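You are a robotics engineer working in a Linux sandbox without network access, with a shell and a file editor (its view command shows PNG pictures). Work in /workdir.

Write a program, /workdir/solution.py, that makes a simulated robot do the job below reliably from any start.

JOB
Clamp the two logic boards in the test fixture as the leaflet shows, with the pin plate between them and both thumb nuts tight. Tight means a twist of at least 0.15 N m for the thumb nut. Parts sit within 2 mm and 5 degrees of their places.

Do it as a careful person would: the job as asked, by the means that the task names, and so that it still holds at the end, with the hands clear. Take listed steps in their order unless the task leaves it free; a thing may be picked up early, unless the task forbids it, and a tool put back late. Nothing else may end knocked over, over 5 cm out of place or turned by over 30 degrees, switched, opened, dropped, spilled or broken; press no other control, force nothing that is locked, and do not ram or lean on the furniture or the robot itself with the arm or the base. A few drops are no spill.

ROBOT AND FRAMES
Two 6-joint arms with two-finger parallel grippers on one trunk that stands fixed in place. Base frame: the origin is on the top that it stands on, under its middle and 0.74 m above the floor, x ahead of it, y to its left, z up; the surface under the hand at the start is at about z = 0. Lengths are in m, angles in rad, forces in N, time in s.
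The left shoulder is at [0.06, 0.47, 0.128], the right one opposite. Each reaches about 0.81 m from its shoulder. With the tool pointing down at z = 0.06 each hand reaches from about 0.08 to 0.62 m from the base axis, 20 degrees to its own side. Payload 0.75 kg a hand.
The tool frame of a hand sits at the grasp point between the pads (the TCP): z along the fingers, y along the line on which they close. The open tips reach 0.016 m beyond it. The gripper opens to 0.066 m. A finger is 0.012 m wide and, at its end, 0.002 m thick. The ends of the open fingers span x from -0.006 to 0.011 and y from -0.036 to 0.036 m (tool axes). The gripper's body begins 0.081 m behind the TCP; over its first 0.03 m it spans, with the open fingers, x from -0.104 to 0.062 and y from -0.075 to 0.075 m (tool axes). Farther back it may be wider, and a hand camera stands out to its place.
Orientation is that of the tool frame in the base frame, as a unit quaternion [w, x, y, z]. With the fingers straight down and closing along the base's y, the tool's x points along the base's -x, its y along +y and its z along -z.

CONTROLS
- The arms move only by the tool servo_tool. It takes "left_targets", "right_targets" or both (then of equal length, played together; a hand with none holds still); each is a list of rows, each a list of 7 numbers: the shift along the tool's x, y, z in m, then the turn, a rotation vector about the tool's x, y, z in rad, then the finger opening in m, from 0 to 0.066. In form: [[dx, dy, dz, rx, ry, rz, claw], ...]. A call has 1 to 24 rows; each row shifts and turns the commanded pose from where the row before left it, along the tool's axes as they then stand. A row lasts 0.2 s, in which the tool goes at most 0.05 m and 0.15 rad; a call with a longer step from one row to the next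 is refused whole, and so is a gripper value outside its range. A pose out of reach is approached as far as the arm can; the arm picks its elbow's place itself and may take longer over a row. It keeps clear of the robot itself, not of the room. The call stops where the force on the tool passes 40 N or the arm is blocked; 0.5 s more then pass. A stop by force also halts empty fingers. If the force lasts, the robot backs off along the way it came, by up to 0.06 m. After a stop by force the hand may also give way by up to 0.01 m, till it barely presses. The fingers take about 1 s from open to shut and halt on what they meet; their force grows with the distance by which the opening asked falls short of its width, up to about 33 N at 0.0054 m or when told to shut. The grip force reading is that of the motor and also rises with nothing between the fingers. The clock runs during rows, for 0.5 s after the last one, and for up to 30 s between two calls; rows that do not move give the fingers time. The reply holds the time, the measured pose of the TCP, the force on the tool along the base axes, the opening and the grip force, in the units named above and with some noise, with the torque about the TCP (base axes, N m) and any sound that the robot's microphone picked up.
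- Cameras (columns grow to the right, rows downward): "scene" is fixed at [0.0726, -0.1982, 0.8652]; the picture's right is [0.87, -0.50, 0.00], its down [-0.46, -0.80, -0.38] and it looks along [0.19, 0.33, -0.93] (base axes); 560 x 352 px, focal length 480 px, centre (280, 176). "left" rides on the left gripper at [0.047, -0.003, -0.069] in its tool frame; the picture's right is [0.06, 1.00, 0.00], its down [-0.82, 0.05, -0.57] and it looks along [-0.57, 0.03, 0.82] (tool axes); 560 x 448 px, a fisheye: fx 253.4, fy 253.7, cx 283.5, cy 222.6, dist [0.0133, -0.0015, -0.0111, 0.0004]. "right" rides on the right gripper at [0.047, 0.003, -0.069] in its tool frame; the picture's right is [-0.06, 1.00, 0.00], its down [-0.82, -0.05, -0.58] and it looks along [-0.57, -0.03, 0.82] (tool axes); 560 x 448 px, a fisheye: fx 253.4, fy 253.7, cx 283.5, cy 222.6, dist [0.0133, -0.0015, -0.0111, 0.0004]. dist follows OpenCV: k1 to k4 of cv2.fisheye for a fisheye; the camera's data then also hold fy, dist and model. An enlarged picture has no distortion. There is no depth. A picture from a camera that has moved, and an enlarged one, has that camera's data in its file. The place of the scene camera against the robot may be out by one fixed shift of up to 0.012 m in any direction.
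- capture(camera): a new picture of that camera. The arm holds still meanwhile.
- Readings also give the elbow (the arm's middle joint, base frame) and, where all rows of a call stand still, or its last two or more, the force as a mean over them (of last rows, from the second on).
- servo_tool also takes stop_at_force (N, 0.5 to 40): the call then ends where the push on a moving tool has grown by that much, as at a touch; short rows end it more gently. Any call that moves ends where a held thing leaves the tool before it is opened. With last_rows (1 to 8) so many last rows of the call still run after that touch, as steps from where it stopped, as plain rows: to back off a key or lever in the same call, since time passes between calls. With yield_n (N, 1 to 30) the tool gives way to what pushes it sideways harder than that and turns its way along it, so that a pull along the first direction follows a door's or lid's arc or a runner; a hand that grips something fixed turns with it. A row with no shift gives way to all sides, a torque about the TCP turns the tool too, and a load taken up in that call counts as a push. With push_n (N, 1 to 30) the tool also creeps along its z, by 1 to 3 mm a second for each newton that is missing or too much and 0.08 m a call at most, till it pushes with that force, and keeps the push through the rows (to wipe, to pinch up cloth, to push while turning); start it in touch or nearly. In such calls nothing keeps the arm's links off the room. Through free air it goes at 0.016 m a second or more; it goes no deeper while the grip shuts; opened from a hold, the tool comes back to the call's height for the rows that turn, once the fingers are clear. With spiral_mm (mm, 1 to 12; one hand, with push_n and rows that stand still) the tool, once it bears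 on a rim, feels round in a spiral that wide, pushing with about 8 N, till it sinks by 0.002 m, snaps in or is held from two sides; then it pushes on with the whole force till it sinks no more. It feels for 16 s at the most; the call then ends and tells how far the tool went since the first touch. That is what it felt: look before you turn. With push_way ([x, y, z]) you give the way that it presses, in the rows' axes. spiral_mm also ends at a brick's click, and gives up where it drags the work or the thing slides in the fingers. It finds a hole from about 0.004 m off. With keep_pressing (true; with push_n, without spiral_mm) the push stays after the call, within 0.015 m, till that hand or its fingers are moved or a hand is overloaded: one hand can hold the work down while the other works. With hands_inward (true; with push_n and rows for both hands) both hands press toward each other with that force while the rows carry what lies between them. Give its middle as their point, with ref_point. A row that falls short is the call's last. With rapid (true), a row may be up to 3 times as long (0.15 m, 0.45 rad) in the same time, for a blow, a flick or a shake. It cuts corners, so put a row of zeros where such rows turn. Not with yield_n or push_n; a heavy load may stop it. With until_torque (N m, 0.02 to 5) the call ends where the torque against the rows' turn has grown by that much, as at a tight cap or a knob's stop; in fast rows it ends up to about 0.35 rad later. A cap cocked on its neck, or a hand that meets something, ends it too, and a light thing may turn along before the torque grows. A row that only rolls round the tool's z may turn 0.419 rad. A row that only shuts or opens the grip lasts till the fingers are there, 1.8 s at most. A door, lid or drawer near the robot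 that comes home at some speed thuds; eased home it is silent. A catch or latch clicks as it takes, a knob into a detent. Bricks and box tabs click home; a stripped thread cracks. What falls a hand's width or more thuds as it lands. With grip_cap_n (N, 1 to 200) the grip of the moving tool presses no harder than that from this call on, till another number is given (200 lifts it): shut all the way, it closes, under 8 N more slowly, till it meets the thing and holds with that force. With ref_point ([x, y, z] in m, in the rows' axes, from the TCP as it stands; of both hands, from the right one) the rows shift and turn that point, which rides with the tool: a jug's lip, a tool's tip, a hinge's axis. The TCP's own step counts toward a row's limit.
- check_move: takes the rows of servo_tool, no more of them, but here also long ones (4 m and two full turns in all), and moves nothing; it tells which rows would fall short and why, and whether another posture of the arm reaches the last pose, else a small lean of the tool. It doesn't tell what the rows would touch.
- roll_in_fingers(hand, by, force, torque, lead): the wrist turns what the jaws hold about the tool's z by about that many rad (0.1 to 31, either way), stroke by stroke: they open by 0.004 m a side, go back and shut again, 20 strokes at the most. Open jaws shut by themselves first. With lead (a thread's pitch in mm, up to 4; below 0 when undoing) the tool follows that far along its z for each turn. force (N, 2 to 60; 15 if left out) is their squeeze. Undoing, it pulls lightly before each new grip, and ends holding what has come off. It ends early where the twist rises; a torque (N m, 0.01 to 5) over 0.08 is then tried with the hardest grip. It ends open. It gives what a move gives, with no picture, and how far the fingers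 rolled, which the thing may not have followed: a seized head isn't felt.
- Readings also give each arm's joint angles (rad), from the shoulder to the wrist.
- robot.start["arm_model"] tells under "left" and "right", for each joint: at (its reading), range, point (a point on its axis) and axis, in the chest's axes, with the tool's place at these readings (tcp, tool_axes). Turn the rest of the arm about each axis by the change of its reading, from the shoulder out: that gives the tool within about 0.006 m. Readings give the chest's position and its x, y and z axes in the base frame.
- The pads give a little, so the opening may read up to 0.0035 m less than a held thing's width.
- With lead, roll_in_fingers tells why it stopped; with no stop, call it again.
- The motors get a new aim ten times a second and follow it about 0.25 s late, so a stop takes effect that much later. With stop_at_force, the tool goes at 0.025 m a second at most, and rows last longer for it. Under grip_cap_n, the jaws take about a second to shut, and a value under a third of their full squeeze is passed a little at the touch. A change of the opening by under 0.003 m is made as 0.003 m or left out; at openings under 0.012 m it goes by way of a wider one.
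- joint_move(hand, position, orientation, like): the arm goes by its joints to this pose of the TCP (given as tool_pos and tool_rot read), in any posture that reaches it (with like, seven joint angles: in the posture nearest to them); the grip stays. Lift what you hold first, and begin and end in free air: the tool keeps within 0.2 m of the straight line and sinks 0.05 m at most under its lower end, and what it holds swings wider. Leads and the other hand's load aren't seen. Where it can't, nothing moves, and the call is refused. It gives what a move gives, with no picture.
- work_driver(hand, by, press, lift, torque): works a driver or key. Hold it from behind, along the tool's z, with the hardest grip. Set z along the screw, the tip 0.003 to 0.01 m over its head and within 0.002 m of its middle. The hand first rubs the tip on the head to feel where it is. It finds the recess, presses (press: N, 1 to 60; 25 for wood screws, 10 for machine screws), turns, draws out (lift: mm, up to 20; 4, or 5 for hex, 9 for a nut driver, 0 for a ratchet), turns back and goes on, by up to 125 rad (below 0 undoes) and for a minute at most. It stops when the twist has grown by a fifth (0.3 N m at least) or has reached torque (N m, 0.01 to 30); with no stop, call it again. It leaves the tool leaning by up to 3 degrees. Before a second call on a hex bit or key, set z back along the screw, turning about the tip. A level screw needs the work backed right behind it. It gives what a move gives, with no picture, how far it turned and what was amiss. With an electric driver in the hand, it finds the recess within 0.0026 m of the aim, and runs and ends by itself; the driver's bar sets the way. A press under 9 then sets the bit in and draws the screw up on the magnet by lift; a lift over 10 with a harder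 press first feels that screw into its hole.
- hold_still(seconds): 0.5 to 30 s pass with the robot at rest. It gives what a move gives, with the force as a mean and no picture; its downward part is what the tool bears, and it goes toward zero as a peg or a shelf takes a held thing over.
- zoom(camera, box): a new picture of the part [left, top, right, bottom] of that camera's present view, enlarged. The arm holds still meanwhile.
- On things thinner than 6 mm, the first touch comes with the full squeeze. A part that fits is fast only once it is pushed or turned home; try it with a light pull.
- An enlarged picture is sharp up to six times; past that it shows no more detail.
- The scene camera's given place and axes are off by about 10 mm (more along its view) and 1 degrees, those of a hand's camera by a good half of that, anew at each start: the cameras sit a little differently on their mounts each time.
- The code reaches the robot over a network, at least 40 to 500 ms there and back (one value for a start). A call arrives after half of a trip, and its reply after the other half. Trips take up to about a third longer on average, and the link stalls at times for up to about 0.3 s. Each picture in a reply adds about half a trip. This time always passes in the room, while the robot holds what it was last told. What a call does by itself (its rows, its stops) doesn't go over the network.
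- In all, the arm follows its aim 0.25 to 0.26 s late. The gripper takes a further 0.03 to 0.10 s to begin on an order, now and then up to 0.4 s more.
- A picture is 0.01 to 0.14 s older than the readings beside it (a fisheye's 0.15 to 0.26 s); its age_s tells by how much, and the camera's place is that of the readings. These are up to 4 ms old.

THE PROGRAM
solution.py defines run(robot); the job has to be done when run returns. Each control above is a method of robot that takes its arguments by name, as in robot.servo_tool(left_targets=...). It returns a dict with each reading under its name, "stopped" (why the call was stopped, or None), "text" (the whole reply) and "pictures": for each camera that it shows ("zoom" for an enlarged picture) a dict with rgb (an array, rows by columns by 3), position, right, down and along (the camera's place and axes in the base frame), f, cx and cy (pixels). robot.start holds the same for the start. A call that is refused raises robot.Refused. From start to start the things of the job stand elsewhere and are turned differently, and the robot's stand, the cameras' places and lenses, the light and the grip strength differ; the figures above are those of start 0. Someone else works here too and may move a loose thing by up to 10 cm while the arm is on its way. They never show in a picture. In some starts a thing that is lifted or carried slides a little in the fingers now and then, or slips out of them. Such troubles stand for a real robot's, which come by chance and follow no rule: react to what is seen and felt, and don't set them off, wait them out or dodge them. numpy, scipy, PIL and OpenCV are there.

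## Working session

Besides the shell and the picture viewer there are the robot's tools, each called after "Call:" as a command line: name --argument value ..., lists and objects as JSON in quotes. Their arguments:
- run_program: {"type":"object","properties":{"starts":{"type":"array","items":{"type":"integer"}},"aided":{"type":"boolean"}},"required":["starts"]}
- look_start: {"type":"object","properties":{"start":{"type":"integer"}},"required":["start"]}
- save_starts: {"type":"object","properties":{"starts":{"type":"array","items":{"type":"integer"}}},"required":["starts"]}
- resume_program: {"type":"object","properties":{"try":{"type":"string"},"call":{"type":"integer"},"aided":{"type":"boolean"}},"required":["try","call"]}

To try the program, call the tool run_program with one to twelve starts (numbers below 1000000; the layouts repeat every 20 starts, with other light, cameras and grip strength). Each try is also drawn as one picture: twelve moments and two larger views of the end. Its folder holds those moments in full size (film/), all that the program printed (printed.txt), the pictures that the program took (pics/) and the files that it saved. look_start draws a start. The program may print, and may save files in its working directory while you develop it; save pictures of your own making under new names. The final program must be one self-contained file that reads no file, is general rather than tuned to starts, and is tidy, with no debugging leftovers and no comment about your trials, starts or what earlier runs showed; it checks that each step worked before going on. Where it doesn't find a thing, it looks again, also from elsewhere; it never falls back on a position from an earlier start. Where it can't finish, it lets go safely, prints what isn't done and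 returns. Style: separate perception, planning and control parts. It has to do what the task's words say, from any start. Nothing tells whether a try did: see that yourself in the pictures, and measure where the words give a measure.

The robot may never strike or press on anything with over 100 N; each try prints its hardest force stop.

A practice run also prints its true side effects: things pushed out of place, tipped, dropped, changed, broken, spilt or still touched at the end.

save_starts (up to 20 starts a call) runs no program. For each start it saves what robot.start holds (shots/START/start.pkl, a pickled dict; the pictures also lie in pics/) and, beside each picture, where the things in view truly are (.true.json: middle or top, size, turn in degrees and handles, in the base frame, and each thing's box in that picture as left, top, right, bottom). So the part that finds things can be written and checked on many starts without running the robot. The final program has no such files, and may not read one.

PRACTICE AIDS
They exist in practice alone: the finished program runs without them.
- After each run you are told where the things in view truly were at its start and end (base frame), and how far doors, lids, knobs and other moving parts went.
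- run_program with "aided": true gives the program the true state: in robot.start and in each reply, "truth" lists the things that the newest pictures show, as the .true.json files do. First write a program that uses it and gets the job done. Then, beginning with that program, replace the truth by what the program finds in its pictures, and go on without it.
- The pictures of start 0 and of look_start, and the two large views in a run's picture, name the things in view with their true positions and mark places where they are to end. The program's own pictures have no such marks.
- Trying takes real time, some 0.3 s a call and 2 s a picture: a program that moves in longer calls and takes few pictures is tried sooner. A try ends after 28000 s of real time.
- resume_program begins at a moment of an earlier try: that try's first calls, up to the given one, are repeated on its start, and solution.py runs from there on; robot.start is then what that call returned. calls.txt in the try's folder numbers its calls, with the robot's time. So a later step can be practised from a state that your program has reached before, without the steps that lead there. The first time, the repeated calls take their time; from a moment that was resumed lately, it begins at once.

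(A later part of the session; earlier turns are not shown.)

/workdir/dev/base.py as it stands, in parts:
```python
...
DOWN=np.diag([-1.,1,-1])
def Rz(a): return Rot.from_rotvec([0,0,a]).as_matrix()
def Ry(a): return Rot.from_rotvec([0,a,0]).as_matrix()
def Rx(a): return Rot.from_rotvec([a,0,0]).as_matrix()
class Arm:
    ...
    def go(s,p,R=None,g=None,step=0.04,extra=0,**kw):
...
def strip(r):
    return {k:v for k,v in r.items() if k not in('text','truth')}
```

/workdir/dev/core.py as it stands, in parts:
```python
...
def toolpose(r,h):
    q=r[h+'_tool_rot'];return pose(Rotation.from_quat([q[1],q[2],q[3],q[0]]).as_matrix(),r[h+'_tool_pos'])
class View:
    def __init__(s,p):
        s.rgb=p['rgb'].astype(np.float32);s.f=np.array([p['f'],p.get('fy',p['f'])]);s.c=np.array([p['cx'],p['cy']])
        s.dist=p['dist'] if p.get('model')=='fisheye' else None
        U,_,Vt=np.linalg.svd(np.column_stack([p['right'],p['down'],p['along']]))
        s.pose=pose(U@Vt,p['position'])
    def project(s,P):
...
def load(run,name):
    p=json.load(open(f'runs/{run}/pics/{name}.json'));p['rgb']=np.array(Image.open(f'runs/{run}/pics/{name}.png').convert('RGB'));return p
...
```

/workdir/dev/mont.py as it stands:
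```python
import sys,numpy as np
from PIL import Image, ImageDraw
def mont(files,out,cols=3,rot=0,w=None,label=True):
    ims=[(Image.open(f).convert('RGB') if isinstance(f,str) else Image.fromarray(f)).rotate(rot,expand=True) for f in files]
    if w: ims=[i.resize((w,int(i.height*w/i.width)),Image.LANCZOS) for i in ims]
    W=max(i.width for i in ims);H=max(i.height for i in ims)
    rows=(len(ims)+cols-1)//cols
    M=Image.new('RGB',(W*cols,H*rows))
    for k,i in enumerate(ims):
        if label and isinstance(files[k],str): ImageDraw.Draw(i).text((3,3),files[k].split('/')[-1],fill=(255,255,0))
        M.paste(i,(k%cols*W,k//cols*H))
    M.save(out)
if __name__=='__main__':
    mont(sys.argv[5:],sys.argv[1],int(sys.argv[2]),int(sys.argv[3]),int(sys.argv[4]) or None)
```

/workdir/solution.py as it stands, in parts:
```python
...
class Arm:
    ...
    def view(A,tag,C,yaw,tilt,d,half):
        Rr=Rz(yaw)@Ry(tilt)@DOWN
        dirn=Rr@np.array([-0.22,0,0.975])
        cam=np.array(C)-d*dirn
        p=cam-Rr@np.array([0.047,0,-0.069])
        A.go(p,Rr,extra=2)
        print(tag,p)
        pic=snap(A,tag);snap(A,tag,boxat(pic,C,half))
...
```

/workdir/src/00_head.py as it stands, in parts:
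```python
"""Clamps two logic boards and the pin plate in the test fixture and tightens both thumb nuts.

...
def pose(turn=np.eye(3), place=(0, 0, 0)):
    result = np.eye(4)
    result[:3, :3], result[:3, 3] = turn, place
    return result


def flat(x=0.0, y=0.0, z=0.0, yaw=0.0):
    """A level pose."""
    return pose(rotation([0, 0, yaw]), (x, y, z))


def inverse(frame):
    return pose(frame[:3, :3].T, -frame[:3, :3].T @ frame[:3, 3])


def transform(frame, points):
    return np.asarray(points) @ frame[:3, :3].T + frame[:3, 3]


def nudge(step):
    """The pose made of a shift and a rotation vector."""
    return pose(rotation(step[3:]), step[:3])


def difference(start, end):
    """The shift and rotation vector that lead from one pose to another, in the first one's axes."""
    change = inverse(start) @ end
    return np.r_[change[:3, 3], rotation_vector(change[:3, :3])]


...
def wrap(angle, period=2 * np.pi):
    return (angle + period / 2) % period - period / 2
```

```bash
cd /workdir; cat > src/10_perception.py <<'EOF'
# ======================================================================================
# Perception: pictures, and fitting the edges of a known shape to them
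# ======================================================================================

GREY = np.ones(3) / 3
TINTS = {'green': (-0.6, 1.0, -0.4), 'blue': (-0.7, -0.3, 1.0), 'beige': (0.7, 0.3, -1.0),
         'red': (1.0, -0.8, -0.2), 'brass': (0.25, 0.7, -0.85)}


def colour_gain(rgb):
    """Gains that make the picture's many grey things grey and their middle brightness 110."""
    pixels = rgb[::3, ::3].reshape(-1, 3).astype(float)
    pixels = pixels[(pixels.min(1) > 45) & (pixels.max(1) < 235)]
    return np.median(pixels.mean(1)[:, None] / pixels, 0) * 110 / np.median(pixels)


def sample(image, pixels):
    pixels = np.clip(pixels, -1e4, 1e4).astype(np.float32)
    return cv2.remap(image, pixels[..., 0], pixels[..., 1], cv2.INTER_CUBIC,
                     borderMode=cv2.BORDER_REPLICATE)


class View:
    """One picture with its lens."""

    def __init__(self, picture, gain):
        self.rgb = (picture['rgb'] * gain).astype(np.float32)
        self.size = np.array(self.rgb.shape[1::-1])
        self.focal = np.array([picture['f'], picture.get('fy', picture['f'])])
        self.centre = np.array([picture['cx'], picture['cy']]) - 0.5
        self.fisheye = picture['dist'] if picture.get('model') == 'fisheye' else None
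        axes = np.column_stack([picture['right'], picture['down'], picture['along']])
        self.given = pose(Rotation.from_matrix(axes).as_matrix(), picture['position'])
        self.hidden = np.zeros(self.rgb.shape[:2], np.uint8)
        self._channels = {}

    def project(self, points):
        if self.fisheye is None:
            return points[..., :2] / np.maximum(points[..., 2:], 1e-4) * self.focal + self.centre
        radius = np.hypot(points[..., 0], points[..., 1]) + 1e-12
        angle = np.arctan2(radius, points[..., 2])
        bent = angle * (1 + sum(k * angle ** (2 * i + 2) for i, k in enumerate(self.fisheye)))
        return points[..., :2] * (bent / radius)[..., None] * self.focal + self.centre

    def channel(self, weights):
        key = tuple(weights)
        if key not in self._channels:
            self._channels[key] = cv2.GaussianBlur(self.rgb @ np.float32(weights), (0, 0), 0.8)
        return self._channels[key]

    def hide(self, points):
        """Marks what lies behind the convex hull of these points (camera frame) as not seen."""
        pixels = np.clip(self.project(points), -3000, 3000).astype(np.int32)
        cv2.fillConvexPoly(self.hidden, cv2.convexHull(pixels), 1)

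    def shows(self, pixels, behind_things=False):
        inside = ((pixels > 3) & (pixels < self.size - 4)).all(-1)
        if self.fisheye is not None:
            inside &= np.linalg.norm((pixels - self.centre) / self.focal, axis=-1) < 1.06
        if behind_things:
            return inside
        column, row = np.moveaxis(np.clip(pixels, 0, self.size - 1).astype(int), -1, 0)
        return inside & (self.hidden[row, column] == 0)

    def unwarp(self, image, plane, xs, ys):
        """The image laid onto the z = 0 plane of a frame (rows along y), and where that is seen."""
        x, y = np.meshgrid(xs, ys)
        pixels = self.project(transform(plane, np.dstack([x, y, 0 * x])))
        return sample(image, pixels), self.shows(pixels)


# An edge is an array of samples, each a point, the edge's direction there and its outward
# direction. Shapes are drawn in mm.

def line(start, end, outward, count):
    start, end = np.array(start, float), np.array(end, float)
    share = ((np.arange(count) + 0.5) / count)[:, None]
    along = (end - start) / np.linalg.norm(end - start)
    return np.stack([start + share * (end - start), np.tile(along, (count, 1)),
                     np.tile(outward, (count, 1))], 1)


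def rectangle(x0, x1, half, z, spacing=2.0):
    nx, ny = (max(3, int(length / spacing)) for length in (x1 - x0, 2 * half))
    return np.vstack([line((x0 + 1, y, z), (x1 - 1, y, z), (0, np.sign(y), 0), nx) for y in (-half, half)]
                     + [line((x, 1 - half, z), (x, half - 1, z), (side, 0, 0), ny)
                        for x, side in ((x0, -1), (x1, 1))])


def circle(x, y, z, radius, count=16):
    angle = np.arange(count) * 2 * np.pi / count
    outward = np.column_stack([np.cos(angle), np.sin(angle), 0 * angle])
    return np.stack([(x, y, z) + radius * outward, outward[:, [1, 0, 2]] * (-1, 1, 0), outward], 1)


def flanks(x, y, z0, z1, radius, eye, count):
    """The two outlines of an upright cylinder."""
    towards = eye[:2] - (x, y)
    middle = np.arctan2(towards[1], towards[0])
    spread = np.arccos(min(radius / np.hypot(*towards), 1))
    sides = [np.array([np.cos(a), np.sin(a), 0]) for a in (middle - spread, middle + spread)]
    return np.vstack([line((x, y, z0) + radius * s, (x, y, z1) + radius * s, s, count) for s in sides])


def faces(edge, eye):
    """Which samples have their outward side turned to the eye."""
    return ((eye - edge[:, 0]) * edge[:, 2]).sum(1) > 0


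def outline(edge, eye, foot):
    """The outline of an upright wall: its foot where it faces the eye, else its top."""
    edge = edge.copy()
    edge[faces(edge, eye), 0, 2] = foot
    return edge


def inner_rim(edge, eye):
    """The part of a hole's rim behind which the hole's wall is not seen."""
    return edge[faces(edge, eye)]


@dataclass
class Matches:
    """Model points, the pixels where they were found and the direction in which that counts."""
    points: np.ndarray
    pixels: np.ndarray
    normals: np.ndarray
    sought: int

    @staticmethod
    def join(groups):
        groups = [Matches(np.zeros((0, 3)), np.zeros((0, 2)), np.zeros((0, 2)), 0)] + list(groups)
        return Matches(*(np.vstack([getattr(g, name) for g in groups])
                         for name in ('points', 'pixels', 'normals')), sum(g.sought for g in groups))

    def residuals(self, view, frame):
        return ((view.project(transform(frame, self.points)) - self.pixels) * self.normals).sum(1)


def match_edge(view, frame, edge, weights, sign, reach):
    """Looks across each sample for a step in a colour channel (sign 1: it falls outward, 0: any)."""
    points = edge[:, 0] * MM
    pixels = view.project(transform(frame, points))
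    seen = view.shows(pixels)
    if not seen.any():
        return Matches.join([])
    edge, points, pixels = edge[seen], points[seen], pixels[seen]
    along, outward = (view.project(transform(frame, points + 1e-4 * edge[:, k])) - pixels for k in (1, 2))
    along /= np.linalg.norm(along, axis=1)[:, None] + 1e-12
    normals = along[:, ::-1] * (1, -1)
    normals *= np.where((normals * outward).sum(1) < 0, -1, 1)[:, None]
    offsets = np.arange(-reach - 1, reach + 1.01, 0.5)
    across = pixels[:, None] + offsets[:, None] * normals[:, None]
    profile = sum(sample(view.channel(weights), across + k * along[:, None]) for k in (-1, 0, 1)) / 3
    step = profile[:, :-2] - profile[:, 2:]
    step, offsets = (step * sign if sign else np.abs(step)), offsets[1:-1]
    best = 1 + np.argmax((step * (1 - 0.4 * (offsets / reach) ** 2))[:, 1:-1], 1)
    before, peak, after = (step[np.arange(len(best)), best + k] for k in (-1, 0, 1))
    shift = 0.25 * (before - after) / np.minimum(before - 2 * peak + after, -1e-6)
    found = (peak > 2.5) & (np.abs(shift) < 0.75)
    pixels = pixels + normals * (offsets[best] + shift)[:, None]
    return Matches(points[found], pixels[found], normals[found], len(points))


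def solve_pose(view, frame, matches, tolerance, prior, slack):
    """The pose that best explains the matches, held loosely to a prior one."""
    for _ in range(4):
        residuals = matches.residuals(view, frame)
        jacobian = np.column_stack([(matches.residuals(view, frame @ nudge(1e-6 * axis)) - residuals) / 1e-6
                                    for axis in np.eye(6)])
        pull, step = difference(frame, prior), np.zeros(6)
        for _ in range(4):
            weight = 1 / (1 + ((residuals + jacobian @ step) / tolerance) ** 2) ** 2 / tolerance ** 2
            step = np.linalg.solve((jacobian.T * weight) @ jacobian + np.diag(slack ** -2.0),
                                   pull / slack ** 2 - jacobian.T @ (weight * residuals))
        frame = frame @ nudge(step)
    return frame


@dataclass
class Fit:
    frame: np.ndarray       # the thing in the camera's frame
    support: int            # samples that lie on an edge
    share: float            # their share of those in view


def fit_shape(view, shape, guess, reach, slack=(20 * MM, 8 * DEG), rough=0.0, landmarks=None):
    """Pulls a shape onto a picture, from a guess that may be `reach` out.

    shape(eye) lists (edge, channel weights, sign). `rough` is how uneven the true edges are.
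    """
    frame, slack = guess, np.repeat(slack, 3)
    scale = view.focal[0] / max(guess[2, 3], 0.04)
    finest = max(2.5, 3 * rough * scale)
    reaches = [max(reach * scale, finest)]
    while reaches[-1] > finest:
        reaches.append(max(finest, 0.6 * reaches[-1]))
    for pixels in reaches + [finest]:
        eye = inverse(frame)[:3, 3] / MM
        groups = [match_edge(view, frame, *group, np.ceil(pixels)) for group in shape(eye)]
        matches = Matches.join(groups + ([landmarks] if landmarks else []))
        frame = solve_pose(view, frame, matches, 0.3 * pixels, guess, slack)
    support = int((np.abs(matches.residuals(view, frame)) < 0.4 * finest).sum())
    return Fit(frame, support, support / max(matches.sought, 1))


# --------------------------------------------------------------------------------------
# The fingers, which tell where a hand's camera really sits
# --------------------------------------------------------------------------------------

TIP_REACH = 15.1 * MM       # from the TCP to the fingers' ends
TIP_MIDDLE = 3.9 * MM       # the middle of their ends along the tool's x


def finger_corners(opening, side):
    """Front and back corner of a finger's end, and points up its outer and its back edge (mm)."""
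    corners = np.array([(8.85, 0, 15.0), (-0.97, 0, 15.1), (8.85, 2.2, 15.0),
                        (12.8, 10.06, -4), (-13.7, 3.55, -20)])
    return (corners + (0, opening / MM / 2, 0)) * (1, side, 1)


def finger_edges(opening):
    edges = []
    for side in (-1, 1):
        front, back, outer, up_outer, up_back = finger_corners(opening, side)
        for start, end, outward in ((front, back, (0, -side, 0)), (outer, up_outer, (1, 0, 1)),
                                    (back, up_back, (0, -side, 0))):
            edges.append(line(start + 0.1 * (end - start), end + 0.1 * (start - end), outward, 18))
    return np.vstack(edges)


def find_tool(view, guess, opening):
    """The tool's frame as its own camera sees it, from the outline of the fingers."""
    edges = finger_edges(opening)
    brightness = np.log(np.maximum(view.channel(GREY), 0) + 15)
    grid = np.arange(-14, 14.1)
    shifts = np.stack(np.meshgrid(grid, grid, 1.5 * grid), -1).reshape(-1, 1, 3)
    outside, inside = (sample(brightness, view.project(transform(
        guess, (edges[::3, 0] + k * edges[::3, 2] + shifts) * MM))) for k in (0.7, -0.7))
    best = shifts[np.argmax(np.clip(outside - inside, -0.2, 0.4).sum(1)), 0]
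    return fit_shape(view, lambda eye: [(edges, GREY, -1)], guess @ pose(place=best * MM),
                     1.5 * MM, slack=(5 * MM, 0.25 * DEG))


def hide_fingers(view, tool, opening):
    for side in (-1, 1):
        front, back, outer, up_outer, up_back = finger_corners(opening - 2 * MM, side)
        corners = [front + (1, 0, 1), back, outer + (1, 0, 1), up_back, 2 * up_back - back,
                   outer + 2.6 * (up_outer - outer) + (1, 0, 0), up_back + (0, side * 60, -20)]
        view.hide(transform(tool, np.array(corners) * MM))


# --------------------------------------------------------------------------------------
# The loose parts
# --------------------------------------------------------------------------------------

PINS = ((-27, -8), (27, 3))
STUD_X = 52


def board_shape(tint, shields):
    colour = np.array(TINTS[tint])

    def shape(eye):
        holes = np.vstack([inner_rim(circle(x, y, 2.2, 1.85, 20), eye) for x, y in PINS])
        return [(outline(rectangle(-34, 34, 15, 2.4), eye, 0.4), colour + 0.25 * GREY, 1),
                (np.vstack([rectangle(*span, 11, 3.55) for span in shields]), 0.6 * GREY - colour, 1),
                (holes, colour + 0.25 * GREY, -1)]
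    return shape


def plate_shape(eye):
    colour = np.array(TINTS['beige']) + 0.3 * GREY
    return [(outline(rectangle(-38, 38, 19, 5.9), eye, 0.2), colour, 1),
            (rectangle(-37, -34, 9, 6.1, 1.0), GREY, -1),
            (np.vstack([circle(x, y, 5.9, 1.83) for x, y in PINS]), colour, -1)]


def bar_shape(eye):
    colour = np.array(TINTS['red'])
    cuts = [circle(x, 0, 7.9, 3.6, 24) for x in (-STUD_X, STUD_X)]
    cuts += [line((x + side * 2.7, -8, 7.9), (x + side * 2.7, 8, 7.9), (side, 0, 0), 10)
             for x in (-27, 27) for side in (-1, 1)]
    return [(outline(rectangle(-64, 64, 16, 7.9), eye, 0.2), colour, 1),
            (inner_rim(np.vstack(cuts), eye), colour, -1)]


def nut_shape(eye):
    top, low = circle(0, 0, 15.05, 12.65, 96), circle(0, 0, 4.8, 12.65, 96)
    rim = np.vstack([top[~faces(top, eye)], low[faces(low, eye)]])
    if np.hypot(*eye[:2]) > 0.25 * eye[2]:
        rim = np.vstack([rim, flanks(0, 0, 6, 14, 12.93, eye, 12)])
    return [(rim, TINTS['brass'], 1), (circle(0, 0, 16, 3.32, 48), (0.5, 0.5, 0), -1)]


@dataclass(frozen=True)
class Part:
    name: str
    tint: str
    shape: object
    size: tuple             # length, width and height
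    turns: int              # in how many ways round it looks the same; 0 for a round thing
    seat: float             # height of its underside in the fixture
    guide_top: float        # height of the tips of the pins or studs that take it
    grip_height: float      # height of the fingers' ends over its underside
    rough: float = 0.0


PIN_TOP, STUD_TOP, DECK, BAR_TOP = 46.8 * MM, 57.6 * MM, 20.35 * MM, 49.6 * MM
GREEN = Part('green logic board', 'green', board_shape('green', ((-20, -2), (2, 20))),
             (68 * MM, 30 * MM, 3.6 * MM), 1, 28.0 * MM, PIN_TOP, -3.0 * MM)
PLATE = Part('pin plate', 'beige', plate_shape,
             (76 * MM, 38 * MM, 6 * MM), 1, 31.8 * MM, PIN_TOP, -3.0 * MM)
BLUE = Part('blue logic board', 'blue', board_shape('blue', ((-20, 8), (11, 20))),
            (68 * MM, 30 * MM, 3.6 * MM), 1, 37.8 * MM, PIN_TOP, -2.0 * MM)
BAR = Part('pressure bar', 'red', bar_shape,
           (128 * MM, 32 * MM, 8 * MM), 2, 41.6 * MM, STUD_TOP, -1.5 * MM)
NUT = Part('thumb nut', 'brass', nut_shape,
           (26 * MM, 26 * MM, 16 * MM), 0, BAR_TOP, STUD_TOP, 3.0 * MM, rough=0.3 * MM)
BLOCK = Part("fixture's block", 'beige', None, (62 * MM, 24 * MM, 28 * MM), 2, 0, 0, 0)


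def box_corners(part, margin=0.0):
    length, width, height = part.size
    return np.array([(x * (length / 2 + margin), y * (width / 2 + margin), z)
                     for x in (-1, 1) for y in (-1, 1) for z in (0, height)])


def colour_mask(rgb, tint):
    red, green, blue = np.moveaxis(np.maximum(rgb, 1), -1, 0)
    if tint == 'green':
        return (green > 1.2 * red) & (green > 1.1 * blue) & (green - red > 12)
    if tint == 'blue':
        return (blue > 1.22 * red) & (blue > 1.12 * green) & (blue - red > 18)
    if tint == 'red':
        return (red > 1.5 * green) & (green < 1.35 * blue) & (red - green > 25)
    yellow = (red < 1.55 * green) & (red > 0.93 * green)
    if tint == 'brass':
        return yellow & (green > 1.65 * blue) & (green - blue > 18)
    return yellow & (green > 1.1 * blue) & (green < 1.8 * blue) & (green > 85) & (red - blue > 25)


def spot(view, ground, part, extent):
    """Level poses, in the frame `ground`, of the patches that have the part's colour and size."""
    length, width, height = part.size
    cell = 1.0 * MM
    xs, ys = (np.arange(low, high, cell) for low, high in extent)
    rgb, seen = view.unwarp(view.rgb, ground @ flat(z=0.8 * height), xs, ys)
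    mask = (colour_mask(rgb, part.tint) & seen).astype(np.uint8)
    if part.tint in ('green', 'blue', 'brass'):
        glare = (rgb.min(2) > 1.55 * np.median(rgb[seen])) & seen if seen.any() else seen
        mask |= glare & (cv2.dilate(mask, np.ones((13, 13))) > 0)
    mask = cv2.morphologyEx(mask, cv2.MORPH_CLOSE, np.ones((7, 7) if part.tint in ('green', 'blue') else (3, 3)))
    found = []
    for contour in cv2.findContours(mask, cv2.RETR_EXTERNAL, cv2.CHAIN_APPROX_SIMPLE)[0]:
        (column, row), sides, angle = cv2.minAreaRect(contour)
        long, short = (max(sides) + 1) * cell, (min(sides) + 1) * cell
        misfit = max(abs(np.log(long / length)), abs(np.log(short / width)))
        if misfit < 0.45:
            yaw = wrap((angle + 90 * (sides[0] < sides[1])) * DEG, np.pi)
            found.append((misfit, flat(xs[0] + column * cell, ys[0] + row * cell, 0, yaw)))
    return [frame for _, frame in sorted(found, key=lambda entry: entry[0])]


def fit_part(view, part, guess, reach, slack=(20 * MM, 8 * DEG), either_way=False):
    """Fits a part; with either_way, also turned end for end, and keeps the better fit."""
    guesses = [guess, guess @ flat(yaw=np.pi)] if either_way and part.turns == 1 else [guess]
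    return max((fit_shape(view, part.shape, g, reach, slack, part.rough) for g in guesses),
               key=lambda fit: fit.share)


# --------------------------------------------------------------------------------------
# The fixture
# --------------------------------------------------------------------------------------

def block_shape(eye):
    return [(outline(rectangle(-31.05, 31.05, 12.1, 27.85), eye, 20.2), TINTS['beige'], 1)]


def fixture_shape(covered):
    """The fixture's edges that stay in sight with these parts on it."""
    def shape(eye):
        screws = [(x, y) for x in (-58, 58) for y in (-32, 32)]
        groups = [(np.vstack([circle(x, y, 20.4, 2.24, 12) for x, y in screws]), GREY, 1),
                  (np.vstack([circle(x, y, 20.7, 0.8, 6) for x, y in screws]), GREY, -1)]
        if not covered:
            groups += block_shape(eye)
        if BAR not in covered:
            groups.append((np.vstack([circle(x, 0, 41.6, 7.03, 32) for x in (-STUD_X, STUD_X)]), GREY, 0))
        if NUT not in covered:
            groups.append((np.vstack([circle(x, 0, 57.6, 2.02, 10) for x in (-STUD_X, STUD_X)]), GREY, 0))
        return groups
    return shape


class Lettering:
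    """The lettering on the fixture's deck, learnt from one picture and found again in others."""
    CELL = 0.2 * MM
    XS, YS = np.arange(-50, 50, 0.2) * MM, np.arange(-42, 42, 0.2) * MM
    HALF = (25, 18)

    def __init__(self, view, frame):
        image, seen = self._deck(view, frame)
        self.patches = []
        for y, span in ((-29, 30), (27, 15)):
            for x in range(-span, span + 1, 5):
                column, row = np.searchsorted(self.XS, x * MM), np.searchsorted(self.YS, y * MM)
                window = self._window(column, row, 0)
                if seen[window].all() and image[window].std() > 6:
                    self.patches.append((column, row, image[window]))

    @classmethod
    def _deck(cls, view, frame):
        return view.unwarp(view.channel(GREY), frame @ flat(z=DECK), cls.XS, cls.YS)

    @classmethod
    def _window(cls, column, row, margin):
        wide, high = cls.HALF[0] + margin, cls.HALF[1] + margin
        return slice(row - high, row + high + 1), slice(column - wide, column + wide + 1)

    @classmethod
    def reads_forward(cls, view, frame):
        """Whether the longer line lies at -y, as it does when the frame is the right way round."""
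        image, _ = cls._deck(view, frame)
        ends = (np.abs(cls.XS) > 22 * MM) & (np.abs(cls.XS) < 33 * MM)
        near, far = (np.median(image[np.abs(cls.YS - y) < 2 * MM][:, ends].std(1)) for y in (-29 * MM, 29 * MM))
        return near > far

    def match(self, view, frame, reach):
        image, seen = self._deck(view, frame)
        margin = int(reach / self.CELL)
        points, targets, sought = [], [], 0
        for column, row, patch in self.patches:
            if not seen[self._window(column, row, 0)].all():
                continue
            sought += 1
            score = cv2.matchTemplate(image[self._window(column, row, margin)], patch, cv2.TM_CCOEFF_NORMED)
            j, i = np.unravel_index(np.argmax(score), score.shape)
            if score[j, i] < 0.7 or min(i, j) == 0 or max(i, j) == 2 * margin:
                continue
            shift = [k - margin + 0.5 * (a - c) / min(a - 2 * b + c, -1e-9)
                     for k, (a, b, c) in ((i, score[j, i - 1:i + 2]), (j, score[j - 1:j + 2, i]))]
            points.append((self.XS[column], self.YS[row], DECK))
            targets.append(np.add(points[-1], np.r_[shift, 0] * self.CELL))
        points, targets = np.reshape(points, (-1, 3)), np.reshape(targets, (-1, 3))
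        pixels = view.project(transform(frame, targets))
        copies = 4
        return Matches(np.repeat(points, copies, 0), np.repeat(pixels, copies, 0),
                       np.tile(np.eye(2), (len(points) * copies // 2, 1)), sought * copies)


def acquire_fixture(view, guess):
    """The bare fixture, from a rough pose of its block that may be the wrong way round."""
    frame = fit_shape(view, block_shape, guess, 5 * MM, (20 * MM, 4 * DEG)).frame
    frame = fit_shape(view, fixture_shape(()), frame, 2 * MM).frame
    if not Lettering.reads_forward(view, frame):
        frame = frame @ flat(yaw=np.pi)
    return fit_shape(view, fixture_shape(()), frame, 1 * MM)


def track_fixture(view, lettering, guess, covered):
    """The fixture, from a pose that is right to some millimetres."""
    frame, slack = guess, np.repeat((6 * MM, 1.5 * DEG), 3)
    for reach, tolerances in ((9 * MM, (20, 6, 2)), (3 * MM, (3, 1))):
        letters = lettering.match(view, frame, reach)
        for tolerance in tolerances:
            frame = solve_pose(view, frame, letters, tolerance, guess, slack)
    return fit_shape(view, fixture_shape(covered), frame, 1.2 * MM, (6 * MM, 2 * DEG), landmarks=letters)


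EOF
cat > dev/lib.py <<'EOF'
import sys,pickle,json,glob,os
sys.path.insert(0,'/workdir/dev')
for f in sorted(glob.glob('/workdir/src/[0-9]*.py')): exec(compile(open(f).read(),f,'exec'))
from mont import mont
np.set_printoptions(suppress=True,linewidth=170,precision=2)
def toolpose(r,h):
    q=r[h+'_tool_rot'];return pose(Rotation.from_quat([q[1],q[2],q[3],q[0]]).as_matrix(),r[h+'_tool_pos'])
def overlay(v,items,scale=1.5,hid=True):
    img=np.clip(v.rgb,0,255)
    if hid: img=np.where(v.hidden[...,None]>0,img*.8+[30,0,0],img)
    img=cv2.resize(np.clip(img,0,255).astype(np.uint8),None,fx=scale,fy=scale,interpolation=cv2.INTER_CUBIC)
    for shape,T in items:
        for e in shape(inverse(T)[:3,3]/MM):
            for p in v.project(transform(T,e[0][:,0]*MM)):
                if np.all(np.abs(p)<1e4): cv2.circle(img,tuple(int(round(((c+.5)*scale-.5)*16)) for c in p),12,(255,0,255),-1,cv2.LINE_AA,4)
    return img
def d6(a,b): return difference(a,b)/np.repeat([MM,DEG],3)
EOF
cat > dev/t1.py <<'EOF'
exec(open('/workdir/dev/lib.py').read())
import time
log=pickle.load(open('runs/005_start1/log.pkl','rb'));st=pickle.load(open('shots/1/start.pkl','rb'))
gain=colour_gain(st['pictures']['right']['rgb']);print(gain)
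v=View(st['pictures']['right'],gain);nom=inverse(v.given)@toolpose(st,'right')
for v,w in [(v,.066)]+[(View(log[i][3],gain),log[i][2]['right_grip_width']) for i in (0,1,2,3)]:
    t=time.time();f=find_tool(v,nom,w);print(d6(nom,f.frame),f.support,f.share,time.time()-t)
    if w==.066: tool=f.frame
ref=pickle.load(open('dev/fixposes2.pkl','rb'));L=None;ims=[]
for i in (13,21,15,17,19,23,12,20):
    v=View(log[i][3],gain);hide_fingers(v,tool,.066)
    ground=tool@inverse(toolpose(log[i][2],'right'))@flat(z=.006)
    c=spot(v,ground,BLOCK,((.05,.45),(-.3,.3)))
    t=time.time();f=acquire_fixture(v,ground@c[0]);r=ref[i|1]@flat(z=.00035)
    print(i,len(c),d6(r,f.frame),f.support,round(f.share,2),time.time()-t)
    if L is None: L=Lettering(v,f.frame);print(len(L.patches))
    t=time.time();g=track_fixture(v,L,r@nudge(np.array([4,-3,3,15,-15,20])*1e-3),(GREEN,BAR,NUT));print('   ',d6(r,g.frame),g.support,round(g.share,2),time.time()-t)
    ims.append(overlay(v,[(fixture_shape(()),f.frame)],1))
mont(ims[2:],'pics/a.png',3)
EOF
python3 dev/t1.py
```

```text
[0.91 0.95 1.08]
[-0.5  -5.05  4.29  0.27 -0.16 -0.2 ] 108 1.0 0.18966412544250488
[-0.5  -5.09  4.33  0.25 -0.07 -0.28] 106 0.9814814814814815 0.1321709156036377
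[-0.6  -4.97  4.51  0.41 -0.13 -0.17] 106 0.9814814814814815 0.09423375129699707
[-0.32 -4.93  3.84  0.3  -0.07 -0.29] 108 1.0 0.1325371265411377
[-0.57 -4.88  4.38  0.4  -0.21 -0.27] 108 1.0 0.09975814819335938
13 1 [-0.01 -0.    0.05  0.04  0.01  0.  ] 192 0.92 0.05047440528869629
20
    [ 0.02  0.01  0.05  0.06 -0.07  0.01] 128 1.0 0.05705523490905762
21 1 [ 0.03 -0.    0.06  0.   -0.05  0.01] 209 0.95 0.045864105224609375
    [ 0.03 -0.    0.02 -0.04 -0.02  0.01] 144 0.99 0.05166220664978027
15 1 [-0.01  0.08 -0.06  0.07 -0.02 -0.02] 184 0.97 0.04426217079162598
    [ 0.   -0.02  0.04 -0.03 -0.01 -0.  ] 130 0.98 0.049312591552734375
17 1 [-0.01  0.   -0.    0.   -0.02 -0.01] 197 0.95 0.048329830169677734
    [ 0.07 -0.03  0.06 -0.03 -0.05 -0.04] 134 1.0 0.05222439765930176
19 1 [-3.81 -0.17  0.91 -0.1   0.98  0.04] 78 0.34 0.0450441837310791
    [ 0.   -0.01 -0.04 -0.05  0.03  0.03] 134 1.0 0.05092597007751465
23 1 [-0.02 -0.07 -0.01 -0.06  0.01  0.  ] 205 0.92 0.04598045349121094
    [ 0.06  0.04  0.04 -0.08 -0.01 -0.02] 130 0.97 0.050882816314697266
12 1 [ 0.02 -0.01 -0.02  0.12  0.01 -0.01] 197 0.88 0.050902366638183594
    [ 0.12 -0.   -0.04  0.29 -0.01 -0.05] 110 0.82 0.06514215469360352
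20 1 [-0.04  0.02 -0.08 -0.18  0.03 -0.05] 214 0.88 0.051050662994384766
    [-0.02  0.06 -0.18 -0.19  0.09 -0.01] 139 0.91 0.06590867042541504
```

View /workdir/pics/a.png

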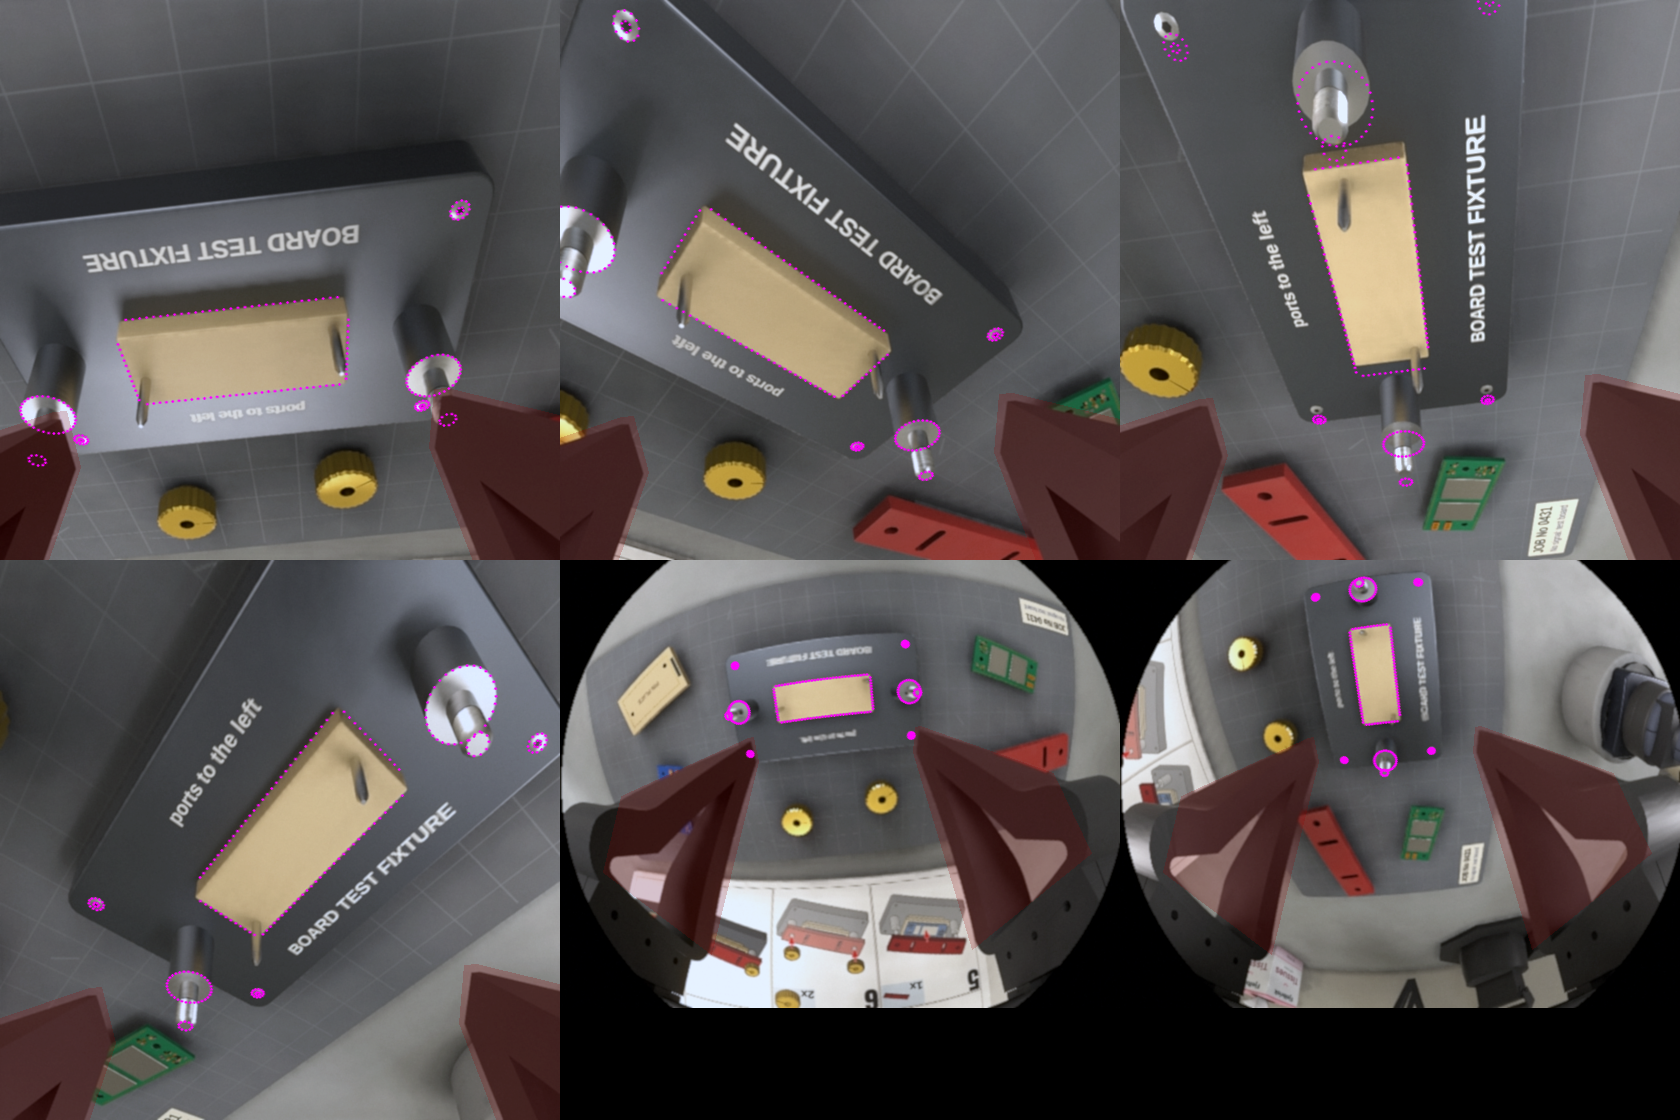

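```bash
cd /workdir; cat > dev/exp1.py <<'EOF'
def run(robot):
    L=Arm(robot,'left');R=Arm(robot,'right');log=[]
    L.go([0.25,0.2,0.22],DOWN)
    A=R
    def rec(tag,pic=True):
        p=robot.zoom(camera=A.h,box=[150,20,420,290])['pictures']['zoom'] if pic else None
        log.append((tag,A.h,A.p.copy(),A.R.copy(),strip(A.last),p))
    C=np.array([0.205,-0.025,0.10])
    A.go(C+[0,0,0.05],Rz(1.57)@DOWN,extra=1)
    A.go(C);rec('arrive')
    for k in range(4):
        A.last=robot.hold_still(seconds=1.0);rec('hold',k==3)
    for ax in range(3):
        for k,s in enumerate([1.5]*6+[-1.5]*12+[1.5]*6):
            A.go(A.p+np.eye(3)[ax]*s/1000);rec(f'step{ax}',k%3==2)
    for amp in (0.004,0.008):
      for off in ([0,0,0],[0.002,0.002,0.002],[0,0,0]):
        rows=[];prev=np.zeros(3);N=12
        A.go(C+off)
        for k in range(N+1):
            cur=amp*(1-k/N)*np.array([1,1,1])*(-1)**k
            rows.append([*map(float,A.R.T@(cur-prev)),0,0,0,0.066]);prev=cur
        A.last=robot.servo_tool(right_targets=rows);rec(f'dither{amp}')
    for yaw in (1.0,0.4,-0.2,-0.8,-1.4,-0.2,1.0,2.0):
        A.go(C+[0,0,0.02],Rz(yaw)@DOWN,extra=2);rec('roll')
    for tx,ty in ((0.1,0),(-0.1,0),(0,0.1),(0,-0.1)):
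        A.go(C+[0,0,0.02],Rx(tx)@Ry(ty)@Rz(1.57)@DOWN,extra=2);rec('tilt')
    for d in ([0,0,0.08],[0.04,0,0.06],[-0.04,0,0.06],[0,-0.06,0.06],[0,0.04,0.06],[0,0,-0.01]):
        A.go(C+d,Rz(1.57)@DOWN,extra=2);rec('far')
    pickle.dump(log,open('log.pkl','wb'))
EOF
cat dev/base.py dev/exp1.py | sed "s/^        print(s.h,'cmd'.*/        if s.last['stopped']: print(s.last['stopped'])/" > solution.py
```

```text
(no output)
```

Call:
run_program --starts '[1,3]' --aided true

```text
start 1: the program ran to its end; ended at 137 s after 159 calls; force stops 0; side effects: none; picture: runs/006_start1/film.png
truly, at the start (base frame, m): green logic board middle [0.185, 0.125, 0.016], turned -104.0 degrees; pin plate middle [0.172, -0.17, 0.017], turned -69.0 degrees; blue logic board middle [0.272, -0.175, 0.016], turned -12.0 degrees; pressure bar middle [0.27, 0.145, 0.018], turned -81.0 degrees; thumb nut middle [0.287, 0.01, 0.014], turned 124.0 degrees; thumb nut middle [0.3, -0.06, 0.014], turned 90.0 degrees; test fixture leaflet middle [0.477, -0.108, 0.133], turned -92.0 degrees; test fixture middle [0.205, -0.025, 0.035], turned -90.0 degrees; grey job board middle [0.23, -0.025, 0.007], turned -90.0 degrees; pencil middle [0.553, -0.419, 0.089], turned -29.0 degrees; pen middle [0.556, -0.45, 0.075], turned 29.0 degrees; marker pen middle [0.583, -0.418, 0.072], turned 17.0 degrees; pen middle [0.605, -0.421, 0.075], turned -152.0 degrees
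truly, at the end (base frame, m): green logic board middle [0.185, 0.125, 0.016], turned -104.0 degrees; pin plate middle [0.172, -0.17, 0.017], turned -69.0 degrees; blue logic board middle [0.272, -0.175, 0.016], turned -12.0 degrees; pressure bar middle [0.27, 0.145, 0.018], turned -81.0 degrees; thumb nut middle [0.287, 0.01, 0.014], turned 124.0 degrees; thumb nut middle [0.3, -0.06, 0.014], turned 90.0 degrees; test fixture middle [0.205, -0.025, 0.035], turned -90.0 degrees; grey job board middle [0.23, -0.025, 0.007], turned -90.0 degrees; test fixture leaflet middle [0.477, -0.108, 0.133], turned -92.0 degrees

start 3: the program ran to its end; ended at 127 s after 159 calls; force stops 0; side effects: none; picture: runs/006_start3/film.png
truly, at the start (base frame, m): green logic board middle [0.185, 0.125, 0.016], turned -104.0 degrees; pin plate middle [0.172, -0.17, 0.017], turned -69.0 degrees; blue logic board middle [0.272, -0.175, 0.016], turned -12.0 degrees; pressure bar middle [0.27, 0.145, 0.018], turned -81.0 degrees; thumb nut middle [0.31, -0.006, 0.014], turned 53.0 degrees; thumb nut middle [0.3, -0.06, 0.014], turned 90.0 degrees; test fixture leaflet middle [0.494, 0.008, 0.133], turned -84.0 degrees; test fixture middle [0.205, -0.025, 0.035], turned -90.0 degrees; grey job board middle [0.23, -0.025, 0.007], turned -90.0 degrees; pencil middle [0.553, -0.419, 0.089], turned -29.0 degrees; pen middle [0.556, -0.45, 0.075], turned 29.0 degrees; marker pen middle [0.583, -0.418, 0.072], turned 17.0 degrees; pen pot middle [0.581, -0.434, 0.049], turned -90.0 degrees; pen middle [0.58, -0.462, 0.075], turned 91.0 degrees
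truly, at the end (base frame, m): green logic board middle [0.185, 0.125, 0.016], turned -104.0 degrees; pin plate middle [0.172, -0.17, 0.017], turned -69.0 degrees; blue logic board middle [0.272, -0.175, 0.016], turned -12.0 degrees; pressure bar middle [0.27, 0.145, 0.018], turned -81.0 degrees; thumb nut middle [0.31, -0.006, 0.014], turned 53.0 degrees; thumb nut middle [0.3, -0.06, 0.014], turned 90.0 degrees; test fixture middle [0.205, -0.025, 0.035], turned -90.0 degrees; grey job board middle [0.23, -0.025, 0.007], turned -90.0 degrees; test fixture leaflet middle [0.494, 0.008, 0.133], turned -84.0 degrees
```

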